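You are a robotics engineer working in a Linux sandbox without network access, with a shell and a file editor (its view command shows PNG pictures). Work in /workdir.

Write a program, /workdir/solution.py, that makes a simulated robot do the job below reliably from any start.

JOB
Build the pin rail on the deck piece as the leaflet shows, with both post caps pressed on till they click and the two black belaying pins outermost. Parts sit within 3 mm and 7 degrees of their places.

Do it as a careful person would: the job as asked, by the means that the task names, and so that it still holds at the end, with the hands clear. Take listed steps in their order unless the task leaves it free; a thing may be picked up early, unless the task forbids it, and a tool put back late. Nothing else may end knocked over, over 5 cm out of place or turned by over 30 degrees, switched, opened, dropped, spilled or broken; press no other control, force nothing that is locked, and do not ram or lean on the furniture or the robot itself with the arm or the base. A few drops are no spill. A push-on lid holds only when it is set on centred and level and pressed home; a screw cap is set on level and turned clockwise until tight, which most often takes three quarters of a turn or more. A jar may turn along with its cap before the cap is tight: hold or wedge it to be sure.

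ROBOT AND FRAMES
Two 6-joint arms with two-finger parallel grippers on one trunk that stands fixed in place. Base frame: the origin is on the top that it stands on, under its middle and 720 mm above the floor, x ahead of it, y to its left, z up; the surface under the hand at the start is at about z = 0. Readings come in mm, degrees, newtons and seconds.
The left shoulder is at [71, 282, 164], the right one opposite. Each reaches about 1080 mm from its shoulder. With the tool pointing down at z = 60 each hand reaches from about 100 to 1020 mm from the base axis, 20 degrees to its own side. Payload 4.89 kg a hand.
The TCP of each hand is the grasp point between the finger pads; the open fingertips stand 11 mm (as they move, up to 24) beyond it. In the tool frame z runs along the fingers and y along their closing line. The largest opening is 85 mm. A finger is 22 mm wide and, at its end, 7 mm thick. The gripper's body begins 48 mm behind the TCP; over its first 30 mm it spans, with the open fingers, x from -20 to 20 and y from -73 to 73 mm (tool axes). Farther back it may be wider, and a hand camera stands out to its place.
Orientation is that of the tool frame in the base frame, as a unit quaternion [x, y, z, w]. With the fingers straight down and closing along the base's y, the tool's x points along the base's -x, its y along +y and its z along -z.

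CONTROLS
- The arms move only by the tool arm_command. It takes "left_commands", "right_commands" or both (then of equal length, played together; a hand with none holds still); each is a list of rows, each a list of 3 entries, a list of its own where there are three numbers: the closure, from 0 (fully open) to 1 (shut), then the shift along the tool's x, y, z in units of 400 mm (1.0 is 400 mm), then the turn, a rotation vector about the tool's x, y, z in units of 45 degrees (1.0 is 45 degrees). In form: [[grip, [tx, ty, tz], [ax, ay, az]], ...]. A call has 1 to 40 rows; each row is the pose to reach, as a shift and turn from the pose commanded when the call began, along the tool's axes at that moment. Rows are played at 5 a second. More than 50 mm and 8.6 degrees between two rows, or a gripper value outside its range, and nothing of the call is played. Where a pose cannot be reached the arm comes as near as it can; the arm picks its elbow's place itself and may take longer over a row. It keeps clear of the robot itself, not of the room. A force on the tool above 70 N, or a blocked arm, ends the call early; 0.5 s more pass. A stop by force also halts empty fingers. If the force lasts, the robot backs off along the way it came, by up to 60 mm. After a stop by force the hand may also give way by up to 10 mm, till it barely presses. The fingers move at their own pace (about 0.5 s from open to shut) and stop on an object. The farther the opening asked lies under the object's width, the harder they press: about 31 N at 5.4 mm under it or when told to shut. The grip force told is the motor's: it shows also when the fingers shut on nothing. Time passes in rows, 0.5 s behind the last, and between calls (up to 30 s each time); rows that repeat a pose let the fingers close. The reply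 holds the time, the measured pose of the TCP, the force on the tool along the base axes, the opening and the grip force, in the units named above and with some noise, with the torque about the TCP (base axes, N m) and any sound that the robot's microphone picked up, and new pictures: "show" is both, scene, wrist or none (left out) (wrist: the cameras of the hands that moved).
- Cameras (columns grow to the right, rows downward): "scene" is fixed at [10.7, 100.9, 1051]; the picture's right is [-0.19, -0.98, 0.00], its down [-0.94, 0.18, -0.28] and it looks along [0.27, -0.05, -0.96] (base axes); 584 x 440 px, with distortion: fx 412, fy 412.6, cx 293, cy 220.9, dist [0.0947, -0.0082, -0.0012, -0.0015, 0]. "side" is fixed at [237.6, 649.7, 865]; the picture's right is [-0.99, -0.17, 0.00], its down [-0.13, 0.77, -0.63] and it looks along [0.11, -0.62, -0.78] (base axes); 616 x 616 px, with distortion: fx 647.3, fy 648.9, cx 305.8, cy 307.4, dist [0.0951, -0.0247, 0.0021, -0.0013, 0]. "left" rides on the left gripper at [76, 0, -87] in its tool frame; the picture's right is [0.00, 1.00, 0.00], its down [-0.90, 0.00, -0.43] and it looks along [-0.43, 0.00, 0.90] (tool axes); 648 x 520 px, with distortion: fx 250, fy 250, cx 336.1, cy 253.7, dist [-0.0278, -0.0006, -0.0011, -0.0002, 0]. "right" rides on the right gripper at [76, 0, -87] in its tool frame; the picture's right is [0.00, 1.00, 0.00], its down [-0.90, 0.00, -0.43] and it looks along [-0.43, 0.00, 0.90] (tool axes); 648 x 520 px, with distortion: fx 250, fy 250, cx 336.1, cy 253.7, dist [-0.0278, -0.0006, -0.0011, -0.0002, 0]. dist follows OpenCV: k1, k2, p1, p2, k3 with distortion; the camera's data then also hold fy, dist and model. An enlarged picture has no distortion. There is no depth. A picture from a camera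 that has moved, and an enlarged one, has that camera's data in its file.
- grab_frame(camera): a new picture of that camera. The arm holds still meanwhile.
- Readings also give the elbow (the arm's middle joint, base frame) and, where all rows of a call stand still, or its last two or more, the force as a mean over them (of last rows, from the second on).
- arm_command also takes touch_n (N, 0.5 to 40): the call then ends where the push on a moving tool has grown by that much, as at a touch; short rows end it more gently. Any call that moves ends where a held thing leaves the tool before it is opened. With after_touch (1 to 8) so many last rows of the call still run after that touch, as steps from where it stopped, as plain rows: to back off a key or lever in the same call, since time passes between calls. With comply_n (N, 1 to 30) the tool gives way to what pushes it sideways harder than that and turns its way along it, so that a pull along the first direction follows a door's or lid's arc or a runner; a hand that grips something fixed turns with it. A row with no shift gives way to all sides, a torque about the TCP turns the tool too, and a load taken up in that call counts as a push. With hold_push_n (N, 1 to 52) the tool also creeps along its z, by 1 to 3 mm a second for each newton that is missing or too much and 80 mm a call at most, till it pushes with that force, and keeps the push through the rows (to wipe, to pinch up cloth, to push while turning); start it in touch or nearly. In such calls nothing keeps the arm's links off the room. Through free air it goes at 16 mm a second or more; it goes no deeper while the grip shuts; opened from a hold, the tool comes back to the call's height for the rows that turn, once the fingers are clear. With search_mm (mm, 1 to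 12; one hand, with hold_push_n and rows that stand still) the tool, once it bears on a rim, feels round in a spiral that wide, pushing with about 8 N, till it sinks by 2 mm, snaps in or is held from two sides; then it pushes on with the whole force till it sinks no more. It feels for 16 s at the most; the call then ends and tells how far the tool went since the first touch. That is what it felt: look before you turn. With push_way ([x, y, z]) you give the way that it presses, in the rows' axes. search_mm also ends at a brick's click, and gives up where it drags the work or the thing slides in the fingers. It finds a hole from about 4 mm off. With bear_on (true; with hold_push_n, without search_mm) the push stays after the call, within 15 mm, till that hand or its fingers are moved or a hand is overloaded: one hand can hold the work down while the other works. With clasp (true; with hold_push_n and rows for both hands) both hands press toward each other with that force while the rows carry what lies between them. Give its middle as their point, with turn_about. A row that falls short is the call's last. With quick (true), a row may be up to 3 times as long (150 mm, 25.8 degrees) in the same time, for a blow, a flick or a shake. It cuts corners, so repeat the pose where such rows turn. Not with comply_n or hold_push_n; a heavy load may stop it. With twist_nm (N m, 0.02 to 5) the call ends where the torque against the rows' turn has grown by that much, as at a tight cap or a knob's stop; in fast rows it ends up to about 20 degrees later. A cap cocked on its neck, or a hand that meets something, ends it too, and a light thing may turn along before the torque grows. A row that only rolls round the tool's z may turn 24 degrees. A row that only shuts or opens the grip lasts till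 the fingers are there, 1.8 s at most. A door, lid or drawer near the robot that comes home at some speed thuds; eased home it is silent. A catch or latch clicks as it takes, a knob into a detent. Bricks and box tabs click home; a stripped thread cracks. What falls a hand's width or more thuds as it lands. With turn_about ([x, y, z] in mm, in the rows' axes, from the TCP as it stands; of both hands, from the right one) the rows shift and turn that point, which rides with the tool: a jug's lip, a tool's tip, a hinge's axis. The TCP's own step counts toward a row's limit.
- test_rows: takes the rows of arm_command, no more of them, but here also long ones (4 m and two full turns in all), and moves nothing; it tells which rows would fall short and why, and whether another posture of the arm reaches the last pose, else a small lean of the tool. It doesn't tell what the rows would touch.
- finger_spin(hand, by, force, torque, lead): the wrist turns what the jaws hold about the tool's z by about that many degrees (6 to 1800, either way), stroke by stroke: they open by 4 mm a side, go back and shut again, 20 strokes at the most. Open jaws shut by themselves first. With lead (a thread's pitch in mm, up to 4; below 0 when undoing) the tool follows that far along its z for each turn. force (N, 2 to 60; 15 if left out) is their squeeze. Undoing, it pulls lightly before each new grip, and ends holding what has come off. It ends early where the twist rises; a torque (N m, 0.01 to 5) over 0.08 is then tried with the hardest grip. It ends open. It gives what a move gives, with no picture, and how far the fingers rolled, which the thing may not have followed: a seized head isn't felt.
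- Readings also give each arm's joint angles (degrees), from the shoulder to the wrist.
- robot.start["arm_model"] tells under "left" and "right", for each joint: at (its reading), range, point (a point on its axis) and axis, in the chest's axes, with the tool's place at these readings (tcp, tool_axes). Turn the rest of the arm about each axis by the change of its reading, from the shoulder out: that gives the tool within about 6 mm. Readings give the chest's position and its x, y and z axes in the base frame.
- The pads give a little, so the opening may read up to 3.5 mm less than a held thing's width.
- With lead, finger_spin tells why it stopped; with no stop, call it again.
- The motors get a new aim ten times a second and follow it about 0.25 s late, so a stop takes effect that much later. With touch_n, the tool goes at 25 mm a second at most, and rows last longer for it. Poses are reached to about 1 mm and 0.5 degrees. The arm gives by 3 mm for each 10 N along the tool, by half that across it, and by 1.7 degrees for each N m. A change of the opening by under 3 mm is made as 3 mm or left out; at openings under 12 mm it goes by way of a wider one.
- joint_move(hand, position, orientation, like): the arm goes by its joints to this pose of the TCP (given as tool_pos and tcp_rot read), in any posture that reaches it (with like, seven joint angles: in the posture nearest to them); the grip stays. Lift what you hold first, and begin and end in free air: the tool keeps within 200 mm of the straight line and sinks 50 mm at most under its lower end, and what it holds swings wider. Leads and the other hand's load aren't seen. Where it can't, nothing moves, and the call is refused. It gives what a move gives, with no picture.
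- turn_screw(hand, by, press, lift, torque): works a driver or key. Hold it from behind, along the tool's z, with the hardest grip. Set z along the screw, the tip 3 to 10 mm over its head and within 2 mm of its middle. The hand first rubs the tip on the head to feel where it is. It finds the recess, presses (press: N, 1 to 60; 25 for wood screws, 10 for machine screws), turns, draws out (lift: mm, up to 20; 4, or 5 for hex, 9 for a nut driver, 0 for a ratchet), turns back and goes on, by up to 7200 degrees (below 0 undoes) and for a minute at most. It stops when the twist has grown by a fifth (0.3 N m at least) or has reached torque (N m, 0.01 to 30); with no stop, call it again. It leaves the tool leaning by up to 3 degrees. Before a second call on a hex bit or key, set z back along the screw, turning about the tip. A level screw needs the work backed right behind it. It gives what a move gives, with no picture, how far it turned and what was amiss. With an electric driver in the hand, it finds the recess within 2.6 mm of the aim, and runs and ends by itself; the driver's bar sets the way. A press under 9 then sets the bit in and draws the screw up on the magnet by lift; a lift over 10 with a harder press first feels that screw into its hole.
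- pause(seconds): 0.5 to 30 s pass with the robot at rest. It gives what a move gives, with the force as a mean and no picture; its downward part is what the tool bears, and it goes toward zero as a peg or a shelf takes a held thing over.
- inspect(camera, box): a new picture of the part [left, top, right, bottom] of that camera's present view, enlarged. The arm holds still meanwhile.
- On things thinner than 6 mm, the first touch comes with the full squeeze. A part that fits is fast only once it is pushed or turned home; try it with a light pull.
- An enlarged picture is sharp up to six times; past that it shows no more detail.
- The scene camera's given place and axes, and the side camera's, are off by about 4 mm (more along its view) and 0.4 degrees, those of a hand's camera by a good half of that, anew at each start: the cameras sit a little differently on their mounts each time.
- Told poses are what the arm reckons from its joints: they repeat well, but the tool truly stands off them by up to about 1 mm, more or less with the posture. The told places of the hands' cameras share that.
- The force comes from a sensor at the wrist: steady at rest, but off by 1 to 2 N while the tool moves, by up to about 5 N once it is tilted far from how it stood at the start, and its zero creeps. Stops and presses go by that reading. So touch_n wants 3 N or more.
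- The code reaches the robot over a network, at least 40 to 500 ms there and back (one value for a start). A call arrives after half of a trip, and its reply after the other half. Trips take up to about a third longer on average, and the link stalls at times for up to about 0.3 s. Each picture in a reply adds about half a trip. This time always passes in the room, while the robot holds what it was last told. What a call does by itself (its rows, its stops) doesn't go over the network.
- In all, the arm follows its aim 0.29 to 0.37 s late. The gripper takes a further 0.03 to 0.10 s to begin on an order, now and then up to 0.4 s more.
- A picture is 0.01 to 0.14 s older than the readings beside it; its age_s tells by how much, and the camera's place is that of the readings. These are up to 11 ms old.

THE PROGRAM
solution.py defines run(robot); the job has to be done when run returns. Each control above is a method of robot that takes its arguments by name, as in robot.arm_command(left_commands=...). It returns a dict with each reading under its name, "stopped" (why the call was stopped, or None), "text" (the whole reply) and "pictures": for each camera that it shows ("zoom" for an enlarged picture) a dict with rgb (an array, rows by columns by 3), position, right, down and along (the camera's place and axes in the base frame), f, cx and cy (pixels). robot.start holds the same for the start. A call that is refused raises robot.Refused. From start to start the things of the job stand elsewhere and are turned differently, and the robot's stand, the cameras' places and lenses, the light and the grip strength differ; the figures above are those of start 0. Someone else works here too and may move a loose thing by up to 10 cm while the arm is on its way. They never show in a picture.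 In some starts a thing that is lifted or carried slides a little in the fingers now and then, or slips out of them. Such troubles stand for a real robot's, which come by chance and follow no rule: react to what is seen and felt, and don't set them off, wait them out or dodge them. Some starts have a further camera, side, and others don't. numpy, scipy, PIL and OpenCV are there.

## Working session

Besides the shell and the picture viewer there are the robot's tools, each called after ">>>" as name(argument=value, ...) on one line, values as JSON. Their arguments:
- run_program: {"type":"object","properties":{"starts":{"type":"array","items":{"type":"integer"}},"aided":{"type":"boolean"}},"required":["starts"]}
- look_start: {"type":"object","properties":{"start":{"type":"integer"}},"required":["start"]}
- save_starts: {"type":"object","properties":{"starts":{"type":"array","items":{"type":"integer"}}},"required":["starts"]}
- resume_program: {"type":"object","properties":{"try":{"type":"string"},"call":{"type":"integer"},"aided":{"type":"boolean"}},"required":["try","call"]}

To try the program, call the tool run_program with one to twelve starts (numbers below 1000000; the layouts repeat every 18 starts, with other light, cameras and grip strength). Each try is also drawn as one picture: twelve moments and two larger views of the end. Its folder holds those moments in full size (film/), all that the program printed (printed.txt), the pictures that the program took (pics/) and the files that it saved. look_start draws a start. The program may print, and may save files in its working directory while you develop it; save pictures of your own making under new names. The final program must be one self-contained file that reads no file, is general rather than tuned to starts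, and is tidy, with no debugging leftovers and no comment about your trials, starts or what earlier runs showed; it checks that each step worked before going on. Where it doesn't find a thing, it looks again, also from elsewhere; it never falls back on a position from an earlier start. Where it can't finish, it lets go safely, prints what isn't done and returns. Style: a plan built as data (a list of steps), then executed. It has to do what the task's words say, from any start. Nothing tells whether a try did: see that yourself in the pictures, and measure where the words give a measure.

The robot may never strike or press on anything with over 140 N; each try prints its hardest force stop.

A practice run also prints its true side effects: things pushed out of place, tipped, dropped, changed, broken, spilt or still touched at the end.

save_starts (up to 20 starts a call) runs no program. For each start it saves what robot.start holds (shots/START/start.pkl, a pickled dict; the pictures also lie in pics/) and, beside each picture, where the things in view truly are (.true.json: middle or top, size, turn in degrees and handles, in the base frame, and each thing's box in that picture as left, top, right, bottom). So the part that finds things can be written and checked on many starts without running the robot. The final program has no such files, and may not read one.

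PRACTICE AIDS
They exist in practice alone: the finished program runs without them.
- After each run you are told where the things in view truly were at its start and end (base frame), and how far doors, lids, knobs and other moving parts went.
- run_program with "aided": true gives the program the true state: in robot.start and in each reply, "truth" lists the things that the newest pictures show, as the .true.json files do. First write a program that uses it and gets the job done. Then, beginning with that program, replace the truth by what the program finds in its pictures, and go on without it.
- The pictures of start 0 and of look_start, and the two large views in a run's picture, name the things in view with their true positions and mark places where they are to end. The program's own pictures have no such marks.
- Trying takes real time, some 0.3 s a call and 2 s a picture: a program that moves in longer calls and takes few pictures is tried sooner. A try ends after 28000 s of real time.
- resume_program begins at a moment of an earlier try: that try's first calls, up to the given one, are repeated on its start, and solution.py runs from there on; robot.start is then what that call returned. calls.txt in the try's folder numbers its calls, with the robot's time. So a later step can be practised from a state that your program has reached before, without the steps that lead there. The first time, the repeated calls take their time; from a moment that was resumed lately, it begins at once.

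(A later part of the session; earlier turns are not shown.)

```bash
cd /workdir; ls runs/007_start11 | head -100 | tr '\n' ' '; cat runs/007_start11/printed.txt; cut -c1-230 runs/007_start11/log.txt | head -230
```

```text
calls.txt film film.png log.txt o001_5_caldeck.jpg o002_6_calpads.jpg o003_9_survey.jpg o004_12_survey.jpg o005_15_locate.jpg o006_18_locate.jpg o007_21_locate.jpg o008_24_locate.jpg o009_27_survey.jpg o010_30_survey.jpg o011_33_survey.jpg o012_36_survey.jpg o013_39_survey.jpg o014_42_survey.jpg o015_46_survey.jpg o016_50_survey.jpg o017_115_locate.jpg o018_118_locate.jpg o019_122_track.jpg o020_131_track.jpg o021_131_deck.jpg o022_136_track.jpg o023_140_track.jpg o024_140_deck.jpg o025_146_track.jpg o026_150_track.jpg o027_150_deck.jpg o028_155_track.jpg o029_158_deck.jpg o030_158_seated.jpg o031_162_track.jpg o032_171_track.jpg o033_171_deck.jpg o034_176_track.jpg o035_179_deck.jpg o036_179_seated.jpg o037_183_track.jpg o038_193_track.jpg o039_193_deck.jpg o040_196_track.jpg o041_196_deck.jpg o042_201_track.jpg o043_204_deck.jpg o044_204_seated.jpg o045_208_track.jpg o046_219_survey.jpg o047_222_survey.jpg o048_225_survey.jpg o049_228_survey.jpg o050_231_survey.jpg o051_234_survey.jpg o052_237_locate.jpg o053_240_locate.jpg o054_244_track.jpg o055_253_track.jpg o056_253_deck.jpg o057_258_track.jpg o058_261_deck.jpg o059_261_seated.jpg o060_269_deck.jpg o061_269_seated.jpg o062_285_deck.jpg o063_285_seated.jpg o064_288_deck.jpg o065_288_seated.jpg o066_291_deck.jpg o067_291_seated.jpg o068_302_deck.jpg o069_302_seated.jpg o070_305_deck.jpg o071_305_seated.jpg o072_308_deck.jpg o073_308_seated.jpg o074_319_deck.jpg o075_319_seated.jpg o076_322_deck.jpg o077_322_seated.jpg o078_325_deck.jpg o079_325_seated.jpg o080_336_deck.jpg o081_336_seated.jpg o082_339_deck.jpg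 o083_339_seated.jpg o084_342_deck.jpg o085_342_seated.jpg o086_353_deck.jpg o087_353_seated.jpg o088_356_deck.jpg o089_356_seated.jpg o090_359_deck.jpg o091_359_seated.jpg o092_370_deck.jpg o093_370_seated.jpg o094_373_deck.jpg o095_373_seated.jpg o096_376_deck.jpg Trouble with 'set the right cap': the cap slipped out of the fingers
Trouble with 'set the left cap': no cap lies where a hand can take it
Trouble with 'set the left cap': no cap lies where a hand can take it
Trouble with 'set the left cap': no cap lies where a hand can take it
Trouble with 'set the left cap': no cap lies where a hand can take it
Trouble with 'set the left cap': no cap lies where a hand can take it
Trouble with 'set the left cap': no cap lies where a hand can take it
Trouble with 'press the left cap': the cap has not clicked home
Trouble with 'press the left cap': the cap has not clicked home
Trouble with 'press the left cap': the cap has not clicked home
Trouble with 'press the left cap': the cap has not clicked home
Trouble with 'press the left cap': the cap has not clicked home
Trouble with 'press the left cap': the cap has not clicked home
Trouble with 'set the left cap': no cap lies where a hand can take it
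Trouble with 'set the left cap': no cap lies where a hand can take it
Trouble with 'set the left cap': no cap lies where a hand can take it
Trouble with 'set the left cap': no cap lies where a hand can take it
Trouble with 'set the left cap': no cap lies where a hand can take it
Trouble with 'set the left cap': no cap lies where a hand can take it
Trouble with 'press the left cap': the cap has not clicked home
Trouble with 'press the left cap': the cap has not clicked home
Trouble with 'press the left cap': the cap has not clicked home
Trouble with 'press the left cap': the cap has not clicked home
Trouble with 'press the left cap': the cap has not clicked home
Trouble with 'press the left cap': the cap has not clicked home
Not done: set the right post, set the left post, set the right cap, press the right cap, set the left cap, press the left cap, set a black pin in hole 1, set a wooden pin in hole 2, set a wooden pin in hole 3, set a wooden pin in hole 4, set a wooden pin in hole 5, set a black pin in hole 6
[2 4s]    cmd right 7  [539.7, -305.5, 370.0] F [-0.5, 0.0, -0.1] gap 85.3
[4 8s]    cmd left 16  [332.2, 4.1, 235.5] F [0.4, 0.1, 0.3] gap 85.3
[6 8s] calibrated left 0.95 [1.24 0.32 2.88] [ 0.28  0.04 -0.08] deck [330.12   0.22  35.01] [ 0.01  0.02 -0.06] leaflet [612.06  28.71] Palette(board=array([-0.07,  0.02], dtype=float32), gain=np.float64(1.1725277222015902))
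[8 12s]    cmd left 10  [312.1, -139.4, 299.6] F [0.2, 0.2, -0.5] gap 85.3
[11 16s]    cmd left 14  [313.5, 140.4, 298.0] F [0.0, -0.2, 0.1] gap 85.3
[12 16s] holders ['black pin', 'black pin', 'wooden pin', 'wooden pin', 'wooden pin', 'wooden pin', 'post', 'post']
[12 16s]   blobs 9 rail [(0.71, [243.0, -19.0])]
[12 16s]   blobs 9 cap []
[12 16s]   blobs 12 rail [(0.66, [243.0, 17.0])]
[12 16s]   blobs 12 cap [(0.26, [287.0, 189.0]), (-0.2, [450.0, 244.0])]
[14 20s]    cmd left 11  [233.5, -18.2, 281.0] F [-0.1, 0.3, -0.1] gap 85.3
[17 26s]    cmd left 21  [292.3, -31.2, 275.5] F [-1.2, 0.1, 0.1] gap 85.3
[18 26s] locate rail [243. -19.  20.] 2.0s [245.8   1.4   8.5] [245.8   1.4   8.5] z[-0.02  1.    0.06] x[ 0.01  0.06 -1.  ] q 0.63 fill 0.87 err [ 2.8  1.4 -7.5]
[20 34s]    cmd left 21  [301.1, 188.7, 194.8] F [0.3, -0.2, -0.5] gap 85.3
[23 37s]    cmd left 10  [381.2, 160.6, 165.0] F [-0.8, -0.3, -0.2] gap 85.3
[24 37s] locate cap [287. 189.  20.] 0.5s [287.2 189.1  19.3] [287.3 189.2   7.1] z[-0.   -0.01  1.  ] x[ 1.   -0.01  0.  ] q 0.86 fill 0.99 err [ 0.2  0.1 -1.7]
[26 41s]    cmd left 10  [311.9, 140.1, 299.3] F [0.3, 0.6, 0.0] gap 85.3
[29 45s]    cmd left 14  [312.3, -139.5, 300.0] F [0.0, 0.2, -0.5] gap 85.3
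[32 50s]    cmd left 15  [469.7, 139.8, 262.5] F [-0.8, -0.3, 0.3] gap 85.3
[35 54s]    cmd left 13  [470.2, -139.7, 264.9] F [-1.0, 0.3, 0.4] gap 85.3
[36 54s] holders ['black pin', 'black pin', 'wooden pin', 'wooden pin', 'wooden pin', 'wooden pin', 'post', 'post', 'rail', 'cap']
[36 54s]   blobs 27 cap [(-0.26, [450.0, 243.0])]
[36 54s]   blobs 30 cap []
[36 54s]   blobs 33 cap [(0.08, [447.0, 243.0])]
[36 54s]   blobs 36 cap []
[38 61s]    cmd left 25  [381.0, 400.4, 298.0] F [0.3, 0.4, -0.6] gap 85.3
[41 65s]    cmd left 15  [153.6, 169.3, 297.6] F [-0.1, 1.1, -0.7] gap 85.3
[43 65s]    test left hand would fall short: row 4, 5 (row 4: the arm would meet the other arm; short by 20.0 mm and 0.0 degrees; no clear posture reaches the last pose from here; it does
[45 69s]    cmd left 13  [176.3, -114.2, 295.1] F [-0.1, 0.7, -0.5] gap 85.3
[47 69s]    test left hand would fall short: row 4, 5 (row 4: the arm would meet the other arm; short by 50.0 mm and 0.0 degrees; no clear posture reaches the last pose from here; it does
[49 74s]    cmd left 15  [365.8, -355.5, 295.1] F [0.3, 0.7, -0.4] gap 85.3
[50 74s] holders ['black pin', 'black pin', 'wooden pin', 'wooden pin', 'wooden pin', 'wooden pin', 'post', 'post', 'rail', 'cap']
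[50 74s]   blobs 39 cap [(0.33, [446.0, 245.0])]
[50 74s]   blobs 42 cap []
[50 74s]   blobs 46 cap []
[50 74s]   blobs 50 cap []
[51 74s]    test left hand would fall short: row 2, 3, 4, 5, 6 (row 2: the arm would meet the other arm; short by 85.0 mm and 5.0 degrees; another posture of the arm reaches the last pose
[52 74s]    test left hand would fall short: row 2, 3, 4, 5, 6, 7 (row 2: the arm would meet the other arm; short by 88.0 mm and 6.0 degrees; another posture of the arm reaches the last p
[53 74s]    test left hand would fall short: row 2, 3, 4, 5, 6, 7, 8 (row 2: the arm would meet the other arm; short by 107.0 mm and 6.0 degrees; another posture of the arm reaches the la
[54 74s]    test left hand would fall short: row 2, 3, 4, 5, 6 (row 2: the arm would meet the other arm; short by 88.0 mm and 10.0 degrees; another posture of the arm reaches the last pos
[55 74s]    test left hand would fall short: row 2, 3, 4, 5, 6, 7 (row 2: the arm would meet the other arm; short by 83.0 mm and 2.0 degrees; another posture of the arm reaches the last p
[56 74s]    test left hand would fall short: row 2, 3, 4, 5, 6, 7, 8 (row 2: the arm would meet the other arm; short by 80.0 mm and 2.0 degrees; another posture of the arm reaches the las
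[57 74s]    test left hand would fall short: row 2, 3, 4, 5, 6, 7, 8 (row 2: the arm would meet the other arm; short by 97.0 mm and 12.0 degrees; another posture of the arm reaches the la
[58 74s]    test left hand would fall short: row 2, 3, 4, 5, 6, 7 (row 2: the arm would meet the other arm; short by 90.0 mm and 6.0 degrees; another posture of the arm reaches the last p
[59 74s]    test left hand would fall short: row 2, 3, 4, 5 (row 2: the arm would meet the other arm; short by 82.0 mm and 11.0 degrees; another posture of the arm reaches the last pose)
[60 74s]    test left hand would fall short: row 2, 3, 4, 5, 6, 7, 8, 9 (row 2: the arm would meet the other arm; short by 93.0 mm and 5.0 degrees; another posture of the arm reaches the 
[61 74s]    test left hand would fall short: row 2, 3, 4, 5, 6, 7 (row 2: the arm would meet the other arm; short by 87.0 mm and 0.0 degrees; another posture of the arm reaches the last p
[62 74s]    test left hand would fall short: row 2, 3, 4, 5, 6, 7, 8 (row 2: the arm would meet the other arm; short by 73.0 mm and 12.0 degrees; another posture of the arm reaches the la
[63 74s]    test left hand would fall short: row 2, 3, 4, 5, 6, 7 (row 2: the arm would meet the other arm; short by 105.0 mm and 9.0 degrees; another posture of the arm reaches the last 
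[64 74s]    test left hand would fall short: row 2, 3, 4, 5, 6, 7 (row 2: the arm would meet the other arm; short by 83.0 mm and 6.0 degrees; another posture of the arm reaches the last p
[65 74s]    test left hand would fall short: row 2, 3, 4, 5, 6, 7, 8 (row 2: the arm would meet the other arm; short by 107.0 mm and 8.0 degrees; another posture of the arm reaches the la
[66 74s]    test left hand would fall short: row 2, 3, 4, 5, 6, 7, 8 (row 2: the arm would meet the other arm; short by 93.0 mm and 12.0 degrees; another posture of the arm reaches the la
[67 74s]    test left hand would fall short: row 2, 3, 4, 5, 6, 7, 8 (row 2: the arm would meet the other arm; short by 92.0 mm and 4.0 degrees; another posture of the arm reaches the las
[68 74s]    test left hand would fall short: row 2, 3, 4, 5, 6, 7, 8, 9 (row 2: the arm would meet the other arm; short by 68.0 mm and 13.0 degrees; another posture of the arm reaches the
[69 74s]    test left hand would fall short: row 2, 3, 4, 5, 6, 7 (row 2: the arm would meet the other arm; short by 66.0 mm and 10.0 degrees; another posture of the arm reaches the last 
[70 74s]    test left hand would fall short: row 2, 3, 4, 5, 6, 7, 8 (row 2: the arm would meet the other arm; short by 95.0 mm and 6.0 degrees; another posture of the arm reaches the las
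[71 74s]    test left hand would fall short: row 2, 3, 4, 5, 6, 7 (row 2: the arm would meet the other arm; short by 104.0 mm and 14.0 degrees; another posture of the arm reaches the last
[72 74s]    test left hand would fall short: row 2, 3, 4, 5 (row 2: the arm would meet the other arm; short by 74.0 mm and 13.0 degrees; another posture of the arm reaches the last pose)
[73 74s]    test left hand would fall short: row 2, 3, 4, 5, 6, 7 (row 2: the arm would meet the other arm; short by 72.0 mm and 11.0 degrees; another posture of the arm reaches the last 
[74 74s]    test left hand would fall short: row 2, 3, 4, 5, 6, 7, 8 (row 2: the arm would meet the other arm; short by 106.0 mm and 2.0 degrees; another posture of the arm reaches the la
[75 74s]    test left hand would fall short: row 2, 3, 4, 5, 6, 7, 8 (row 2: the arm would meet the other arm; short by 108.0 mm and 5.0 degrees; another posture of the arm reaches the la
[76 74s]    test left hand would fall short: row 2, 3, 4, 5 (row 2: the arm would meet the other arm; short by 90.0 mm and 4.0 degrees; another posture of the arm reaches the last pose)
[77 74s]    test left hand would fall short: row 2, 3, 4, 5, 6, 7 (row 2: the arm would meet the other arm; short by 87.0 mm and 14.0 degrees; another posture of the arm reaches the last 
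[78 74s]    test left hand would fall short: row 2, 3, 4, 5, 6, 7, 8, 9, 10 (row 2: the arm would meet the other arm; short by 49.0 mm and 11.0 degrees; another posture of the arm reaches
[79 74s]    test left hand would fall short: row 2, 3, 4, 5, 6, 7 (row 2: the arm would meet the other arm; short by 85.0 mm and 10.0 degrees; another posture of the arm reaches the last 
[80 74s]    test left hand would fall short: row 2, 3, 4, 5, 6, 7, 8, 9 (row 2: the arm would meet the other arm; short by 56.0 mm and 12.0 degrees; another posture of the arm reaches the
[81 74s]    test left hand would fall short: row 2, 3, 4, 5, 6, 7, 8, 9 (row 2: the arm would meet the other arm; short by 100.0 mm and 4.0 degrees; another posture of the arm reaches the
[82 74s]    test left hand would fall short: row 2, 3, 4, 5, 6, 7, 8, 9 (row 2: the arm would meet the other arm; short by 108.0 mm and 3.0 degrees; another posture of the arm reaches the
[83 74s]    test left hand would fall short: row 2, 3, 4, 5, 6, 7, 8, 9, 10, 11 (row 2: the arm would meet the other arm; short by 36.0 mm and 10.0 degrees; another posture of the arm rea
[84 74s]    test left hand would fall short: row 2, 3, 4, 5, 6, 7, 8, 9 (row 2: the arm would meet the other arm; short by 93.0 mm and 5.0 degrees; another posture of the arm reaches the 
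[85 74s]    test left hand would fall short: row 2, 3 (row 2: the arm would meet the other arm; short by 62.0 mm and 5.0 degrees; another posture of the arm reaches the last pose)
[86 74s]    test left hand would fall short: row 2, 3, 4 (row 2: the arm would meet the other arm; short by 35.0 mm and 8.0 degrees; another posture of the arm reaches the last pose)
[87 74s]    test left hand would fall short: row 2, 3, 4, 5, 6, 7, 8 (row 2: the arm would meet the other arm; short by 107.0 mm and 11.0 degrees; another posture of the arm reaches the l
[88 74s]    test left hand would fall short: row 2, 3, 4, 5, 6, 7, 8, 9 (row 2: the arm would meet the other arm; short by 40.0 mm and 10.0 degrees; another posture of the arm reaches the
[89 74s]    test left hand would fall short: row 2, 3, 4 (row 2: the arm would meet the other arm; short by 89.0 mm and 11.0 degrees; another posture of the arm reaches the last pose)
[90 74s]    test left hand would fall short: row 2, 3 (row 2: the arm would meet the other arm; short by 57.0 mm and 2.0 degrees; another posture of the arm reaches the last pose)
[91 74s]    test left hand would fall short: row 2, 3, 4, 5, 6, 7 (row 2: the arm would meet the other arm; short by 65.0 mm and 13.0 degrees; another posture of the arm reaches the last 
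[92 74s]    test left hand would fall short: row 2, 3, 4, 5, 6, 7 (row 2: the arm would meet the other arm; short by 78.0 mm and 5.0 degrees; another posture of the arm reaches the last p
[93 74s]    test left hand would fall short: row 2, 3, 4, 5, 6, 7 (row 2: the arm would meet the other arm; short by 111.0 mm and 6.0 degrees; another posture of the arm reaches the last 
[94 74s]    test left hand would fall short: row 2, 3, 4, 5, 6 (row 2: the arm would meet the other arm; short by 93.0 mm and 8.0 degrees; another posture of the arm reaches the last pose
[95 74s]    test left hand would fall short: row 2, 3, 4, 5, 6, 7 (row 2: the arm would meet the other arm; short by 69.0 mm and 7.0 degrees; another posture of the arm reaches the last p
[96 74s]    test left hand would fall short: row 2, 3, 4, 5, 6 (row 2: the arm would meet the other arm; short by 101.0 mm and 4.0 degrees; another posture of the arm reaches the last pos
[97 74s]    test left hand would fall short: row 2, 3, 4, 5, 6, 7, 8 (row 2: the arm would meet the other arm; short by 102.0 mm and 11.0 degrees; another posture of the arm reaches the l
[98 74s]    test left hand would fall short: row 2, 3, 4, 5, 6 (row 2: the arm would meet the other arm; short by 4.0 mm and 1.0 degrees; another posture of the arm reaches the last pose)
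[99 74s]    test left hand would fall short: row 2, 3, 4, 5, 6, 7, 8, 9 (row 2: the arm would meet the other arm; short by 22.0 mm and 5.0 degrees; another posture of the arm reaches the 
[100 74s]    test left hand would fall short: row 2, 3, 4, 5, 6, 7, 8, 9, 10, 11 (row 2: the arm would meet the other arm; short by 18.0 mm and 6.0 degrees; another posture of the arm reac
[101 74s]    test left hand would fall short: row 2, 3, 4, 5, 6, 7, 8, 9, 10, 11, 12, 13 (row 2: the arm would meet the other arm; short by 17.0 mm and 6.0 degrees; another posture of the 
[102 74s]    test left hand would fall short: row 2, 3, 4, 5, 6, 7, 8, 9 (row 2: the arm would meet the other arm; short by 109.0 mm and 6.0 degrees; another posture of the arm reaches the
[103 74s]    test left hand would fall short: row 2, 3, 4, 5 (row 2: the arm would meet the other arm; short by 71.0 mm and 6.0 degrees; another posture of the arm reaches the last pose)
[104 74s]    test left hand would fall short: row 2, 3, 4, 5, 6, 7, 8 (row 2: the arm would meet the other arm; short by 107.0 mm and 14.0 degrees; another posture of the arm reaches the l
[105 74s]    test left hand would fall short: row 2, 3, 4, 5, 6, 7, 8, 9 (row 2: the arm would meet the other arm; short by 112.0 mm and 8.0 degrees; another posture of the arm reaches the
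[106 74s]    test left hand would fall short: row 2, 3, 4, 5, 6, 7, 8 (row 2: the arm would meet the other arm; short by 83.0 mm and 8.0 degrees; another posture of the arm reaches the las
[107 74s]    test left hand would fall short: row 2, 3, 4, 5, 6, 7, 8, 9 (row 2: the arm would meet the other arm; short by 84.0 mm and 15.0 degrees; another posture of the arm reaches the
[108 74s]    test left hand would fall short: row 2, 3, 4, 5, 6, 7 (row 2: the arm would meet the other arm; short by 99.0 mm and 14.0 degrees; another posture of the arm reaches the last 
[109 74s]    test left hand would fall short: row 2, 3, 4, 5, 6, 7, 8, 9 (row 2: the arm would meet the other arm; short by 98.0 mm and 8.0 degrees; another posture of the arm reaches the 
[110 74s]    test left hand would fall short: row 2, 3, 4, 5, 6, 7, 8, 9 (row 2: the arm would meet the other arm; short by 107.0 mm and 10.0 degrees; another posture of the arm reaches th
[111 74s]    test left hand would fall short: row 2, 3, 4, 5, 6, 7, 8 (row 2: the arm would meet the other arm; short by 103.0 mm and 4.0 degrees; another posture of the arm reaches the la
[112 74s]    test left hand would fall short: row 2, 3, 4, 5, 6, 7, 8, 9, 10 (row 2: the arm would meet the other arm; short by 102.0 mm and 4.0 degrees; another posture of the arm reaches
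[114 92s]    cmd left 22  [430.2, 140.8, 162.5] F [0.6, 0.3, 0.0] gap 85.3
[117 96s]    cmd left 14  [490.7, 246.9, 190.7] F [-0.7, 0.3, 0.1] gap 85.3
[118 96s] locate cap [446. 245.  20.] 0.6s [447.5 244.5  19.9] [447.4 244.5   7.7] z[0.01 0.   1.  ] x[ 1.   -0.01 -0.01] q 0.88 fill 0.99 err [ 0.5  0.5 -1.1]
[120 96s] GRIP set the right post 0.1s left tool [390.2 175.2  89. ] z[ 0.01  0.   -1.  ] x[-1.   -0.   -0.01] grip [-0.   0.  80.1] z[ 0.  0. -1.] x[-1.  0. -0.] 34
[121 102s]    cmd left 15  [389.4, 174.8, 148.4] F [0.7, 0.0, 0.2] gap 34.4
[122 102s] track post q 0.96 fill 0.99 [390.5 175.   60.3] err [0.5 0.  0.3] inhand [  0.04   0.07 139.48] [ -0.37   0.05 -57.29]
[123 103s]    cmd left 2  [390.9, 174.9, 144.3] F [0.2, -0.2, 0.3] gap 34.4
[124 106s]    cmd left 11 {'touch_n': 5} [390.2, 174.8, 95.5] F [0.0, 0.6, 0.3] gap 34.4
[125 108s]    cmd left 5 {'touch_n': 4} [390.6, 175.4, 89.2] F [-0.3, 0.5, 0.2] gap 34.4
[126 110s]    cmd left 3  [390.6, 175.4, 89.2] F [-0.2, 0.6, 0.5] gap 21.6
[127 112s]    cmd left 5  [390.5, 175.5, 129.0] F [-0.4, 0.1, 0.0] gap 21.6
[129 117s]    cmd left 20  [329.0, -103.9, 135.4] F [-0.3, 0.5, 0.3] gap 21.6
[130 118s]    cmd left 2  [330.0, -103.8, 134.4] F [0.1, 0.2, 0.9] gap 21.6
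[131 118s] track post q 0.99 fill 0.99 [ 330.  -104.1  105.7] err [-0.  -0.1  0.7] inhand [ 0.37 -0.46 79.96] [ -0.16   0.36 -57.29]
[131 118s] deck q 1.00 [ 0.08 -0.38  0.76] [ 0.02 -0.02 -0.02]
[131 118s] misfit insert post [ 0.41 33.82] q 0.99
[132 120s]    cmd left 5  [330.2, -103.6, 120.0] F [-0.1, 0.0, 0.6] gap 21.6
[133 122s]    cmd left 4  [330.2, -103.6, 120.0] F [-0.3, -0.2, 1.0] gap 21.6
[134 124s]    cmd left 4  [330.1, -104.7, 119.8] F [-0.4, 0.0, 0.8] gap 21.6
[135 126s]    cmd left 10 {'touch_n': 12} [330.2, -104.5, 113.1] F [-0.4, 0.5, 0.1] gap 21.6 stopped in row 7 (left hand): the force on the tool changed by as much as was asked; the commanded pose now lies on the row's line, as fa
[136 126s] track post q 0.99 fill 0.99 [ 330.4 -104.4   84.5] err [ 0.4 -0.4  0.5] inhand [ 0.34 -0.29 80.04] [ -0.18   0.24 -57.3 ]
[136 126s] misfit insert post [ 0.6  12.62] q 0.99
[137 128s]    cmd left 4  [330.1, -104.7, 136.0] F [-0.2, 0.1, -0.3] gap 21.6
[139 129s]    cmd left 2  [330.4, -103.9, 135.0] F [-0.3, 0.0, 0.2] gap 21.6
[140 129s] track post q 0.93 fill 0.99 [ 330.1 -104.1  106.2] err [ 0.1 -0.1  0.2] inhand [ 0.39 -0.29 80.04] [ -0.23   0.24 -57.29]
[140 129s] deck q 1.00 [ 0.16 -0.35  0.52] [ 0.01 -0.02 -0.05]
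[140 129s] misfit insert post [ 0.38 34.58] q 0.93
[141 131s]    cmd left 5  [330.1, -103.8, 119.7] F [-0.2, -0.1, 0.3] gap 21.6
[142 133s]    cmd left 4  [330.2, -103.8, 119.7] F [0.0, 0.1, 0.9] gap 21.6
[143 134s]    cmd left 4  [330.5, -105.0, 119.5] F [0.0, 0.0, 0.6] gap 21.6
[144 136s]    cmd left 9 {'touch_n': 12} [330.6, -104.2, 113.5] F [0.0, 0.9, -0.7] gap 21.6 stopped in row 6 (left hand): the force on the tool changed by as much as was asked; the commanded pose now lies on the row's line, as far
[144 136s] misfit lower post [ 0.41 12.94] q 0.93
[145 155s]    cmd left 3 {'hold_push_n': 10, 'search_mm': 4} [329.9, -107.2, 98.6] F [3.7, 8.2, 8.0] gap 21.6 the left tool went since the first touch: [-0.9, -2.8, -1.6]
[146 155s] track post q 1.00 fill 0.99 [ 329.7 -106.3   71.7] err [ 0.7 -0.3  0.7] inhand [ 1.07  1.76 77.91] [ -0.69  -1.33 -57.28]
[146 155s] misfit insert post [4.16 0.13] q 1.00
[147 157s]    cmd left 5  [327.9, -109.1, 130.2] F [0.5, 0.6, -0.8] gap 21.6
[149 158s]    cmd left 2  [330.2, -104.2, 132.5] F [-0.2, 0.6, -0.5] gap 21.6
[150 158s] track post q 0.97 fill 0.99 [ 330.4 -103.9  105.7] err [0.4 0.1 0.7] inhand [-0.14  2.35 78.1 ] [  0.18  -1.79 -57.27]
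[150 158s] deck q 1.00 [-1.22 -1.14  0.65] [ 0.05 -0.03 -0.41]
[150 158s] misfit insert post [ 2.65 33.99] q 0.97
[151 161s]    cmd left 5  [329.5, -104.1, 118.1] F [-0.2, 0.2, 0.0] gap 21.6
[152 162s]    cmd left 4  [328.2, -105.2, 117.0] F [-0.1, 0.6, 0.3] gap 21.6
[153 164s]    cmd left 4  [329.3, -105.1, 118.0] F [-0.1, 0.7, -0.1] gap 21.6
[154 167s]    cmd left 10 {'touch_n': 12} [329.3, -105.1, 98.3] F [0.1, 0.6, 0.8] gap 21.6
[154 167s] misfit lower post [ 0.48 -0.47] q 0.97
[155 167s] track post q 0.97 fill 0.99 [ 329.2 -105.2   71.3] err [ 0.2 -0.2  0.3] inhand [-0.24  2.2  77.97] [  0.36  -1.69 -57.27]
[155 167s] misfit insert post [ 0.65 -0.42] q 0.97
[156 169s]    cmd left 3  [329.3, -105.1, 98.3] F [0.1, 0.5, 0.8] gap 31.2
[157 171s]    cmd left 6  [329.0, -103.6, 147.6] F [-0.1, 0.6, 0.0] gap 31.2
[158 171s] deck q 1.00 [-0.91 -1.23  0.26] [ 0.01 -0.01 -0.32]
[158 171s] misfit shows_seated post [ 0.08 -0.04] q 0.99
[158 171s] >>> Done: set the right post
[160 171s] GRIP set the left post 0.1s left tool [390.3 230.3  89. ] z[ 0.  0. -1.] x[-1. -0. -0.] grip [-0.   0.  80.1] z[ 0.  0. -1.] x[-1.  0. -0.] 42
[161 176s]    cmd left 18  [388.8, 230.4, 150.3] F [-0.4, 0.9, 0.9] gap 42.4
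[162 176s] track post q 0.97 fill 0.98 [390.4 229.9  60.2] err [ 0.4 -0.1  0.2] inhand [ -0.04  -0.74 141.32] [ -0.55   0.09 -57.29]
[163 178s]    cmd left 2  [390.3, 230.5, 144.5] F [-0.3, 0.1, 0.4] gap 42.4
[164 181s]    cmd left 11 {'touch_n': 5} [390.4, 229.5, 94.7] F [0.4, 0.4, 0.2] gap 42.4
[165 183s]    cmd left 4 {'touch_n': 4} [390.5, 229.7, 88.9] F [0.3, 0.6, 0.6] gap 42.4
[166 184s]    cmd left 3  [390.4, 229.8, 89.0] F [0.1, 0.7, 0.3] gap 21.6
[167 186s]    cmd left 6  [390.0, 229.7, 129.7] F [-0.3, 0.3, -0.3] gap 21.6
[169 190s]    cmd left 15  [330.7, 104.7, 134.5] F [0.2, 0.0, 0.3] gap 21.6
[170 192s]    cmd left 2  [330.7, 104.7, 134.7] F [0.4, -0.1, 0.3] gap 21.6
[171 192s] track post q 0.97 fill 0.99 [330.7 104.7 105.7] err [ 0.7 -0.3 -0.3] inhand [-0.57 -0.   79.94] [  0.24   0.01 -57.3 ]
[171 192s] deck q 1.00 [-0.12 -1.22  0.5 ] [ 0.01 -0.01 -0.24]
[171 192s] misfit insert post [ 1.83 34.05] q 0.97
[172 194s]    cmd left 5  [329.4, 102.4, 120.3] F [-0.1, 0.4, 0.4] gap 21.6
[173 196s]    cmd left 4  [329.4, 102.5, 119.1] F [0.3, 0.3, 0.6] gap 21.6
[174 197s]    cmd left 4  [330.6, 103.4, 118.9] F [0.1, 0.4, 0.4] gap 21.6
[175 200s]    cmd left 9 {'touch_n': 12} [330.5, 103.3, 100.0] F [0.5, 0.5, 0.7] gap 21.6
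[176 200s] track post q 1.00 fill 0.99 [330.9 103.3  71.4] err [0.9 0.3 0.4] inhand [-0.64  0.02 79.89] [  0.32   0.01 -57.29]
[176 200s] misfit insert post [ 0.88 -0.25] q 1.00
[177 202s]    cmd left 3  [330.5, 103.3, 99.9] F [0.6, 0.5, 0.4] gap 31.2
[178 204s]    cmd left 6  [330.2, 103.4, 150.0] F [0.4, 0.2, 0.2] gap 31.2
[179 204s] deck q 1.00 [ 0.01 -1.13  0.76] [-0.01 -0.01 -0.33]
[179 204s] misfit shows_seated post [ 0.45 -0.66] q 0.97
[179 204s] >>> Done: set the left post
[181 204s] GRIP lay the rail 0.1s left tool [244.6  55.   34.5] z[ 0.01  0.06 -1.  ] x[-0.02  1.    0.06] grip [-22.8   0.   55. ] z[ 1. -0. -0.] x[ 0. -0.  1.] 46
[182 210s]    cmd left 24  [244.0, 55.4, 94.9] F [0.2, 0.5, 0.5] gap 46.3
[183 210s] track rail q 0.60 fill 0.86 [243.9   0.1  11.6] err [ 0.9  0.1 -4.4] inhand [-60.49  -2.32  79.32] [57.29  0.77  0.6 ]
[184 212s]    cmd left 2  [242.9, 53.1, 92.1] F [0.3, 0.6, 0.8] gap 46.3
[185 215s]    cmd left 11 {'touch_n': 5} [242.8, 53.3, 43.4] F [0.1, 0.1, 0.9] gap 46.3
[186 217s]    cmd left 5 {'touch_n': 4} [244.1, 54.7, 36.8] F [0.3, 0.5, 0.6] gap 46.3
[187 219s]    cmd left 3  [244.0, 54.5, 37.1] F [0.1, 0.9, 0.3] gap 26.0
[188 221s]    cmd left 5  [243.7, 54.4, 76.6] F [-0.5, 0.1, -0.2] gap 26.0
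[190 227s]    cmd left 26  [302.5, -18.6, 198.4] F [0.0, 0.6, -0.1] gap 26.0
[191 230s]    cmd left 13  [330.2, -55.4, 171.3] F [0.1, 0.5, 0.5] gap 26.0
[192 232s]    cmd left 2  [330.0, -55.3, 171.8] F [0.6, 0.3, 0.2] gap 26.0
[193 232s] track rail q 0.95 fill 0.87 [330.6   0.2 153.6] err [0.6 0.2 0.6] inhand [-55.78  -0.05  17.7 ] [57.22  0.12  2.91]
[193 232s] deck q 0.99 [-0.24 -1.51  0.65] [-0.07 -0.03 -0.39]
[193 232s] misfit insert rail [ 2.15 51.89] q 0.95
[195 234s]    cmd left 3  [330.2, -54.4, 169.9] F [-0.3, 0.6, 0.1] gap 26.0
[196 234s] track rail q 0.99 fill 0.85 [330.4   0.1 149.4] err [0.4 0.1 0.4] inhand [-55.7   -0.03  17.69] [57.22  0.11  2.86]
[196 234s] deck q 1.00 [-0.2  -1.57  0.83] [-0.06  0.01 -0.34]
[196 234s] misfit insert rail [ 1.77 41.81] q 0.99
[197 236s]    cmd left 5  [329.1, -55.4, 154.3] F [-0.1, 0.4, 0.5] gap 26.0
[198 238s]    cmd left 4  [329.9, -56.6, 154.0] F [0.2, 0.8, 0.0] gap 26.0
[199 239s]    cmd left 4  [330.1, -55.7, 154.8] F [0.3, 0.6, 0.2] gap 26.0
[200 242s]    cmd left 12 {'touch_n': 8} [330.1, -55.9, 128.4] F [-0.7, 0.5, 3.3] gap 26.0
[201 242s] track rail q 0.98 fill 0.89 [330.6  -1.3 107.5] err [ 0.6 -0.3  0.5] inhand [-55.73  -0.04  17.66] [57.22  0.09  2.85]
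[201 242s] misfit insert rail [ 1.11 -0.04] q 0.98
[202 244s]    cmd left 3  [330.0, -55.8, 127.2] F [-0.7, -0.2, 1.0] gap 35.1
[203 246s]    cmd left 6  [329.6, -55.7, 177.2] F [-0.1, 0.8, 0.4] gap 35.1
[204 246s] deck q 0.99 [-0.29 -1.61  0.83] [-0.06 -0.03 -0.4 ]
[204 246s] misfit shows_seated rail [0.45 0.25] q 1.00
[204 246s] >>> Done: lay the rail
[206 246s] GRIP set the right cap 0.1s left tool [447.6 244.5  36.8] z[-0.01 -0.   -1.  ] x[-1.    0.01  0.01] grip [-0.   0.  29.1] z[ 0.  0. -1.] x[-1.  0. -0.] 40
[207 253s]    cmd left 23  [447.7, 244.3, 98.0] F [0.3, 0.7, 1.2] gap 40.0
[208 253s] track cap q 0.87 fill 0.99 [448.  243.8  20.3] err [ 1.  -0.2 -0.7] inhand [-0.91 -0.79 89.85] [ -0.11   0.   -57.3 ]
[209 254s]    cmd left 2  [447.8, 244.3, 91.8] F [-0.3, 0.5, 0.4] gap 40.0
[210 257s]    cmd left 11 {'touch_n': 5} [448.6, 243.6, 43.6] F [-0.3, 0.5, 0.4] gap 40.0
[211 259s]    cmd left 5 {'touch_n': 4} [447.5, 243.6, 37.2] F [0.6, 0.6, 0.9] gap 40.0
[212 261s]    cmd left 3  [447.5, 243.6, 37.3] F [0.2, 1.0, 1.0] gap 19.6
[213 263s]    cmd left 6  [447.8, 243.6, 77.7] F [0.0, 0.4, -0.2] gap 19.6
[215 266s]    cmd left 19  [427.4, 66.1, 196.9] F [-0.2, 0.6, 0.7] gap 0.0 heard: thud stopped in row 11 (left hand): the held thing left the tool; the commanded pose is now the measured one
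[215 266s] >>> Trouble with 'set the right cap': the cap slipped out of the fingers
[216 267s]    cmd left 2  [427.2, 66.1, 199.8] F [-0.3, 0.8, 0.3] gap 0.0
[218 271s]    cmd left 12  [312.9, -139.7, 299.3] F [0.1, 0.1, 0.2] gap 85.3
[221 276s]    cmd left 14  [311.7, 140.2, 298.8] F [0.5, 0.3, 0.8] gap 85.3
[222 276s] holders ['black pin', 'black pin', 'wooden pin', 'wooden pin', 'wooden pin', 'wooden pin', 'post', 'post', 'rail', 'cap']
[222 276s]   blobs 219 cap [(-0.78, [484.0, 170.0])]
[222 276s]   blobs 222 cap [(-0.35, [485.0, 184.0])]
[224 278s]    cmd left 6  [312.7, 140.0, 298.8] F [0.2, 0.4, 1.1] gap 85.3
[227 283s]    cmd left 14  [312.8, -139.2, 301.2] F [-0.1, 0.3, 0.4] gap 85.3
[230 287s]    cmd left 15  [468.7, 140.5, 265.0] F [-1.3, -0.5, 0.9] gap 85.3
[233 291s]    cmd left 13  [468.3, -139.5, 265.0] F [-1.2, 0.6, 1.1] gap 85.3
[234 291s] holders ['black pin', 'black pin', 'wooden pin', 'wooden pin', 'wooden pin', 'wooden pin', 'post', 'post', 'rail', 'cap']
[234 291s]   blobs 225 cap [(-0.38, [484.0, 184.0])]
[234 291s]   blobs 228 cap [(-1.17, [482.0, 168.0])]
[234 291s]   blobs 231 cap [(0.43, [492.0, 184.0])]
[234 291s]   blobs 234 cap []
[236 296s]    cmd left 14  [505.6, 184.1, 194.5] F [0.6, 0.3, 0.5] gap 85.3
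[239 302s]    cmd left 21  [524.5, 213.3, 190.2] F [-0.6, -0.3, 0.9] gap 85.3
```

```bash
cd /workdir; cut -c1-250 runs/007_start11/log.txt | sed -n '231,320p'; tail -n 1 runs/007_start11/log.txt
```

```text
[240 302s] locate cap [492. 184.  20.] 0.5s [492.1 184.2   7.2] [497.3 194.9   9.9] z[-0.42 -0.88 -0.23] x[ 0.13  0.19 -0.97] q 0.85 fill 0.85 err [ 1.1  0.2 -1.8]
[242 302s] GRIP set the right cap 0.1s left tool [287.2 188.9  36.3] z[ 0.    0.01 -1.  ] x[-1.    0.01 -0.  ] grip [-0.   0.  29.1] z[ 0.  0. -1.] x[-1.  0. -0.] 40
[243 309s]    cmd left 23  [286.7, 189.2, 97.6] F [-0.2, 0.4, 0.2] gap 40.0
[244 309s] track cap q 0.89 fill 1.00 [288.3 188.7  19.4] err [ 1.3 -0.3 -1.6] inhand [-1.52 -1.08 90.31] [  0.03  -0.13 -57.3 ]
[245 310s]    cmd left 2  [287.7, 188.3, 91.6] F [-0.6, -0.1, 0.1] gap 40.0
[246 314s]    cmd left 11 {'touch_n': 5} [288.9, 188.7, 42.5] F [-0.2, 0.0, 0.0] gap 40.0
[247 315s]    cmd left 5 {'touch_n': 4} [288.5, 188.6, 35.8] F [0.3, 0.9, 0.5] gap 40.0
[248 317s]    cmd left 3  [288.5, 188.6, 35.8] F [0.4, 0.9, 0.9] gap 19.6
[249 319s]    cmd left 6  [287.9, 189.0, 76.0] F [0.4, 0.2, 0.0] gap 19.6
[251 324s]    cmd left 17  [330.9, -104.0, 171.6] F [0.1, 0.8, 0.3] gap 19.6
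[252 325s]    cmd left 2  [329.9, -104.0, 170.6] F [0.0, 0.5, 0.4] gap 19.6
[253 325s] track cap q 0.98 fill 1.00 [ 329.1 -103.7  155.5] err [ 0.1  0.3 -0.5] inhand [ 0.85 -0.08 27.29] [ -0.9    0.69 -57.28]
[253 325s] deck q 0.93 [-1.01 -1.28  0.66] [ 0.05  0.02 -0.32]
[253 325s] misfit insert cap [ 1.47 28.64] q 0.98
[254 327s]    cmd left 5  [330.0, -105.0, 153.5] F [-0.5, 0.2, -0.1] gap 19.6
[255 329s]    cmd left 4  [330.1, -104.9, 154.7] F [0.3, 0.0, 0.2] gap 19.6
[256 331s]    cmd left 4  [328.9, -105.9, 154.2] F [0.5, 0.5, -0.1] gap 19.6
[257 333s]    cmd left 7 {'touch_n': 6} [329.3, -106.0, 142.3] F [0.3, 0.6, 5.3] gap 19.6
[258 333s] track cap q 0.96 fill 1.00 [ 328.6 -105.8  127.6] err [0.6 0.2 0.6] inhand [ 0.96 -0.1  27.03] [ -0.55   0.77 -57.29]
[258 333s] misfit insert cap [0.84 0.72] q 0.96
[259 335s]    cmd left 3  [329.4, -106.1, 142.4] F [0.1, 0.5, 1.3] gap 29.3
[260 337s]    cmd left 6  [329.2, -106.4, 190.8] F [0.2, 0.2, 0.2] gap 29.3
[261 337s] deck q 0.99 [-0.72 -1.47  0.8 ] [-0.01  0.03 -0.35]
[261 337s] misfit shows_seated cap [0.47 0.5 ] q 0.97
[261 337s] >>> Done: set the right cap
[263 340s]    cmd left 6  [329.2, -104.3, 187.6] F [0.0, -0.6, 1.3] gap 0.0
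[264 342s]    cmd left 3  [330.3, -102.8, 170.4] F [-0.3, 0.0, 0.9] gap 0.0
[265 344s]    cmd left 6 {'touch_n': 4} [330.6, -104.1, 163.6] F [-0.1, 0.0, 2.0] gap 0.0 stopped in row 6 (left hand): the force on the tool changed by as much as was asked; the commanded pose now lies on the row's line, as far along as the tool got
[266 346s]    cmd left 10 {'hold_push_n': 30} [331.8, -105.6, 161.8] F [-1.8, 1.8, 29.4] gap 0.0 heard: snap
[267 348s]    cmd left 6  [330.8, -104.1, 188.1] F [-0.5, -0.3, 0.9] gap 0.0
[268 350s]    cmd left 3  [329.9, -104.3, 208.1] F [-0.7, 0.0, 0.3] gap 40.0
[269 350s] deck q 0.99 [-0.54 -1.22  0.74] [-0.23  0.2  -0.37]
[269 350s] misfit shows_seated cap [ 0.39 -0.57] q 0.93
[269 350s] >>> Done: press the right cap
[269 350s] >>> Trouble with 'set the left cap': no cap lies where a hand can take it
[270 352s]    cmd left 2  [330.0, -104.3, 208.0] F [-0.2, 0.6, 0.4] gap 40.0
[270 352s] >>> Trouble with 'set the left cap': no cap lies where a hand can take it
[271 353s]    cmd left 2  [330.0, -104.3, 208.0] F [-0.2, 0.3, 0.4] gap 40.0
[271 353s] >>> Trouble with 'set the left cap': no cap lies where a hand can take it
[272 354s]    cmd left 2  [330.0, -104.3, 208.0] F [-0.4, 0.4, 0.2] gap 40.0
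[272 354s] >>> Trouble with 'set the left cap': no cap lies where a hand can take it
[273 356s]    cmd left 2  [330.0, -104.3, 207.9] F [-0.4, 0.5, 0.3] gap 40.0
[273 356s] >>> Trouble with 'set the left cap': no cap lies where a hand can take it
[274 357s]    cmd left 2  [330.0, -104.3, 207.9] F [-0.4, 0.5, 0.6] gap 40.0
[274 357s] >>> Trouble with 'set the left cap': no cap lies where a hand can take it
[275 358s]    cmd left 2  [330.0, -104.3, 208.0] F [-0.5, 0.6, 0.3] gap 40.0
[277 362s]    cmd left 11  [329.3, 104.5, 187.2] F [-0.1, 0.1, 0.4] gap 0.0
[278 363s]    cmd left 3  [330.3, 104.2, 170.9] F [-0.4, 0.6, 0.9] gap 0.0
[279 365s]    cmd left 7 {'touch_n': 4} [330.2, 103.8, 160.2] F [-0.1, 0.3, 1.3] gap 0.0
[280 368s]    cmd left 10 {'hold_push_n': 30} [331.3, 103.6, 145.8] F [-2.9, 3.3, 29.1] gap 0.0
[281 371s]    cmd left 10 {'hold_push_n': 42} [333.1, 103.9, 145.9] F [-4.0, 5.1, 41.2] gap 0.0
[282 374s]    cmd left 10 {'hold_push_n': 52} [332.5, 103.1, 145.5] F [-4.9, 6.5, 51.6] gap 0.0
[283 376s]    cmd left 6  [330.8, 104.2, 165.1] F [-0.1, 0.0, 0.3] gap 0.0
[284 378s]    cmd left 6  [330.6, 104.3, 207.5] F [-0.1, -0.1, 0.5] gap 40.0
[285 378s] deck q 0.96 [-0.62 -1.52  0.9 ] [-0.01  0.22 -0.48]
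[285 378s] misfit shows_seated cap [ 0.29 -4.89] q 0.04
[287 381s]    cmd left 8  [345.3, 103.6, 302.0] F [-0.1, -0.1, 0.2] gap 84.8
[288 381s] deck q 0.99 [ 0.74 -1.45  0.51] [ 0.02  0.16 -0.39]
[288 381s] misfit shows_seated cap [0.1  0.69] q 0.02
[290 385s]    cmd left 10  [424.1, 74.7, 271.5] F [-0.8, -0.1, 1.1] gap 84.8
[291 385s] deck q 0.96 [ 1.48 -1.78  0.76] [-0.05  0.41 -0.45]
[291 385s] misfit shows_seated cap [1.08 9.44] q 0.02
[291 385s] >>> Trouble with 'press the left cap': the cap has not clicked home
[292 386s]    cmd left 2  [424.0, 74.7, 271.6] F [-0.6, -0.1, 1.2] gap 84.8
[294 390s]    cmd left 9  [330.5, 104.2, 188.5] F [-0.1, -0.4, 1.5] gap 0.0
[295 391s]    cmd left 3  [330.4, 104.4, 170.6] F [0.3, -0.2, 0.8] gap 0.0
[296 394s]    cmd left 7 {'touch_n': 4} [330.5, 104.0, 160.3] F [-0.1, 0.5, 0.7] gap 0.0
[297 396s]    cmd left 10 {'hold_push_n': 30} [331.4, 104.1, 145.6] F [-3.3, 3.3, 28.8] gap 0.0
[298 399s]    cmd left 10 {'hold_push_n': 42} [331.3, 103.0, 145.7] F [-4.7, 4.4, 41.5] gap 0.0
[299 402s]    cmd left 10 {'hold_push_n': 52} [332.5, 103.3, 145.6] F [-5.0, 5.7, 51.5] gap 0.0
[300 404s]    cmd left 6  [329.9, 103.7, 165.7] F [0.4, 0.2, 0.5] gap 0.0
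[301 406s]    cmd left 6  [330.7, 104.1, 207.0] F [-0.4, -0.2, 0.3] gap 40.0
[302 406s] deck q 0.99 [ 1.3  -2.24  0.62] [ 0.23  0.13 -0.32]
[302 406s] misfit shows_seated cap [ 0.28 -4.3 ] q 0.04
[304 410s]    cmd left 8  [346.1, 104.8, 301.4] F [0.0, 0.5, 0.2] gap 85.3
[305 410s] deck q 0.99 [ 1.38 -2.24  0.71] [ 0.18  0.17 -0.48]
[305 410s] misfit shows_seated cap [0.09 0.82] q 0.03
[307 413s]    cmd left 10  [423.7, 74.0, 272.0] F [-1.1, -0.1, 0.8] gap 85.3
[308 413s] deck q 0.97 [ 2.14 -2.39  0.83] [ 0.1   0.37 -0.52]
[308 413s] misfit shows_seated cap [1.29 8.26] q 0.02
[308 413s] >>> Trouble with 'press the left cap': the cap has not clicked home
[309 415s]    cmd left 2  [423.7, 74.0, 272.0] F [-1.5, 0.0, 1.0] gap 85.3
[311 418s]    cmd left 9  [330.5, 104.4, 187.9] F [0.3, -0.1, 1.1] gap 0.0
[312 420s]    cmd left 3  [330.1, 104.2, 170.1] F [-0.2, -0.3, 1.0] gap 0.0
[313 422s]    cmd left 6 {'touch_n': 4} [330.6, 104.4, 160.4] F [0.2, 0.3, 0.7] gap 0.0
[314 424s]    cmd left 10 {'hold_push_n': 30} [331.7, 103.8, 145.6] F [-3.0, 2.9, 28.9] gap 0.0
[315 427s]    cmd left 10 {'hold_push_n': 42} [332.0, 103.3, 145.6] F [-4.5, 5.0, 41.3] gap 0.0
[316 430s]    cmd left 10 {'hold_push_n': 52} [332.9, 103.9, 145.6] F [-5.0, 6.2, 51.7] gap 0.0
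[317 432s]    cmd left 6  [330.9, 104.3, 165.1] F [-0.2, 0.0, 0.9] gap 0.0
[318 434s]    cmd left 6  [330.3, 103.9, 207.7] F [-0.6, -0.1, 0.6] gap 40.0
[511 749s] cpu 28.223856226
```

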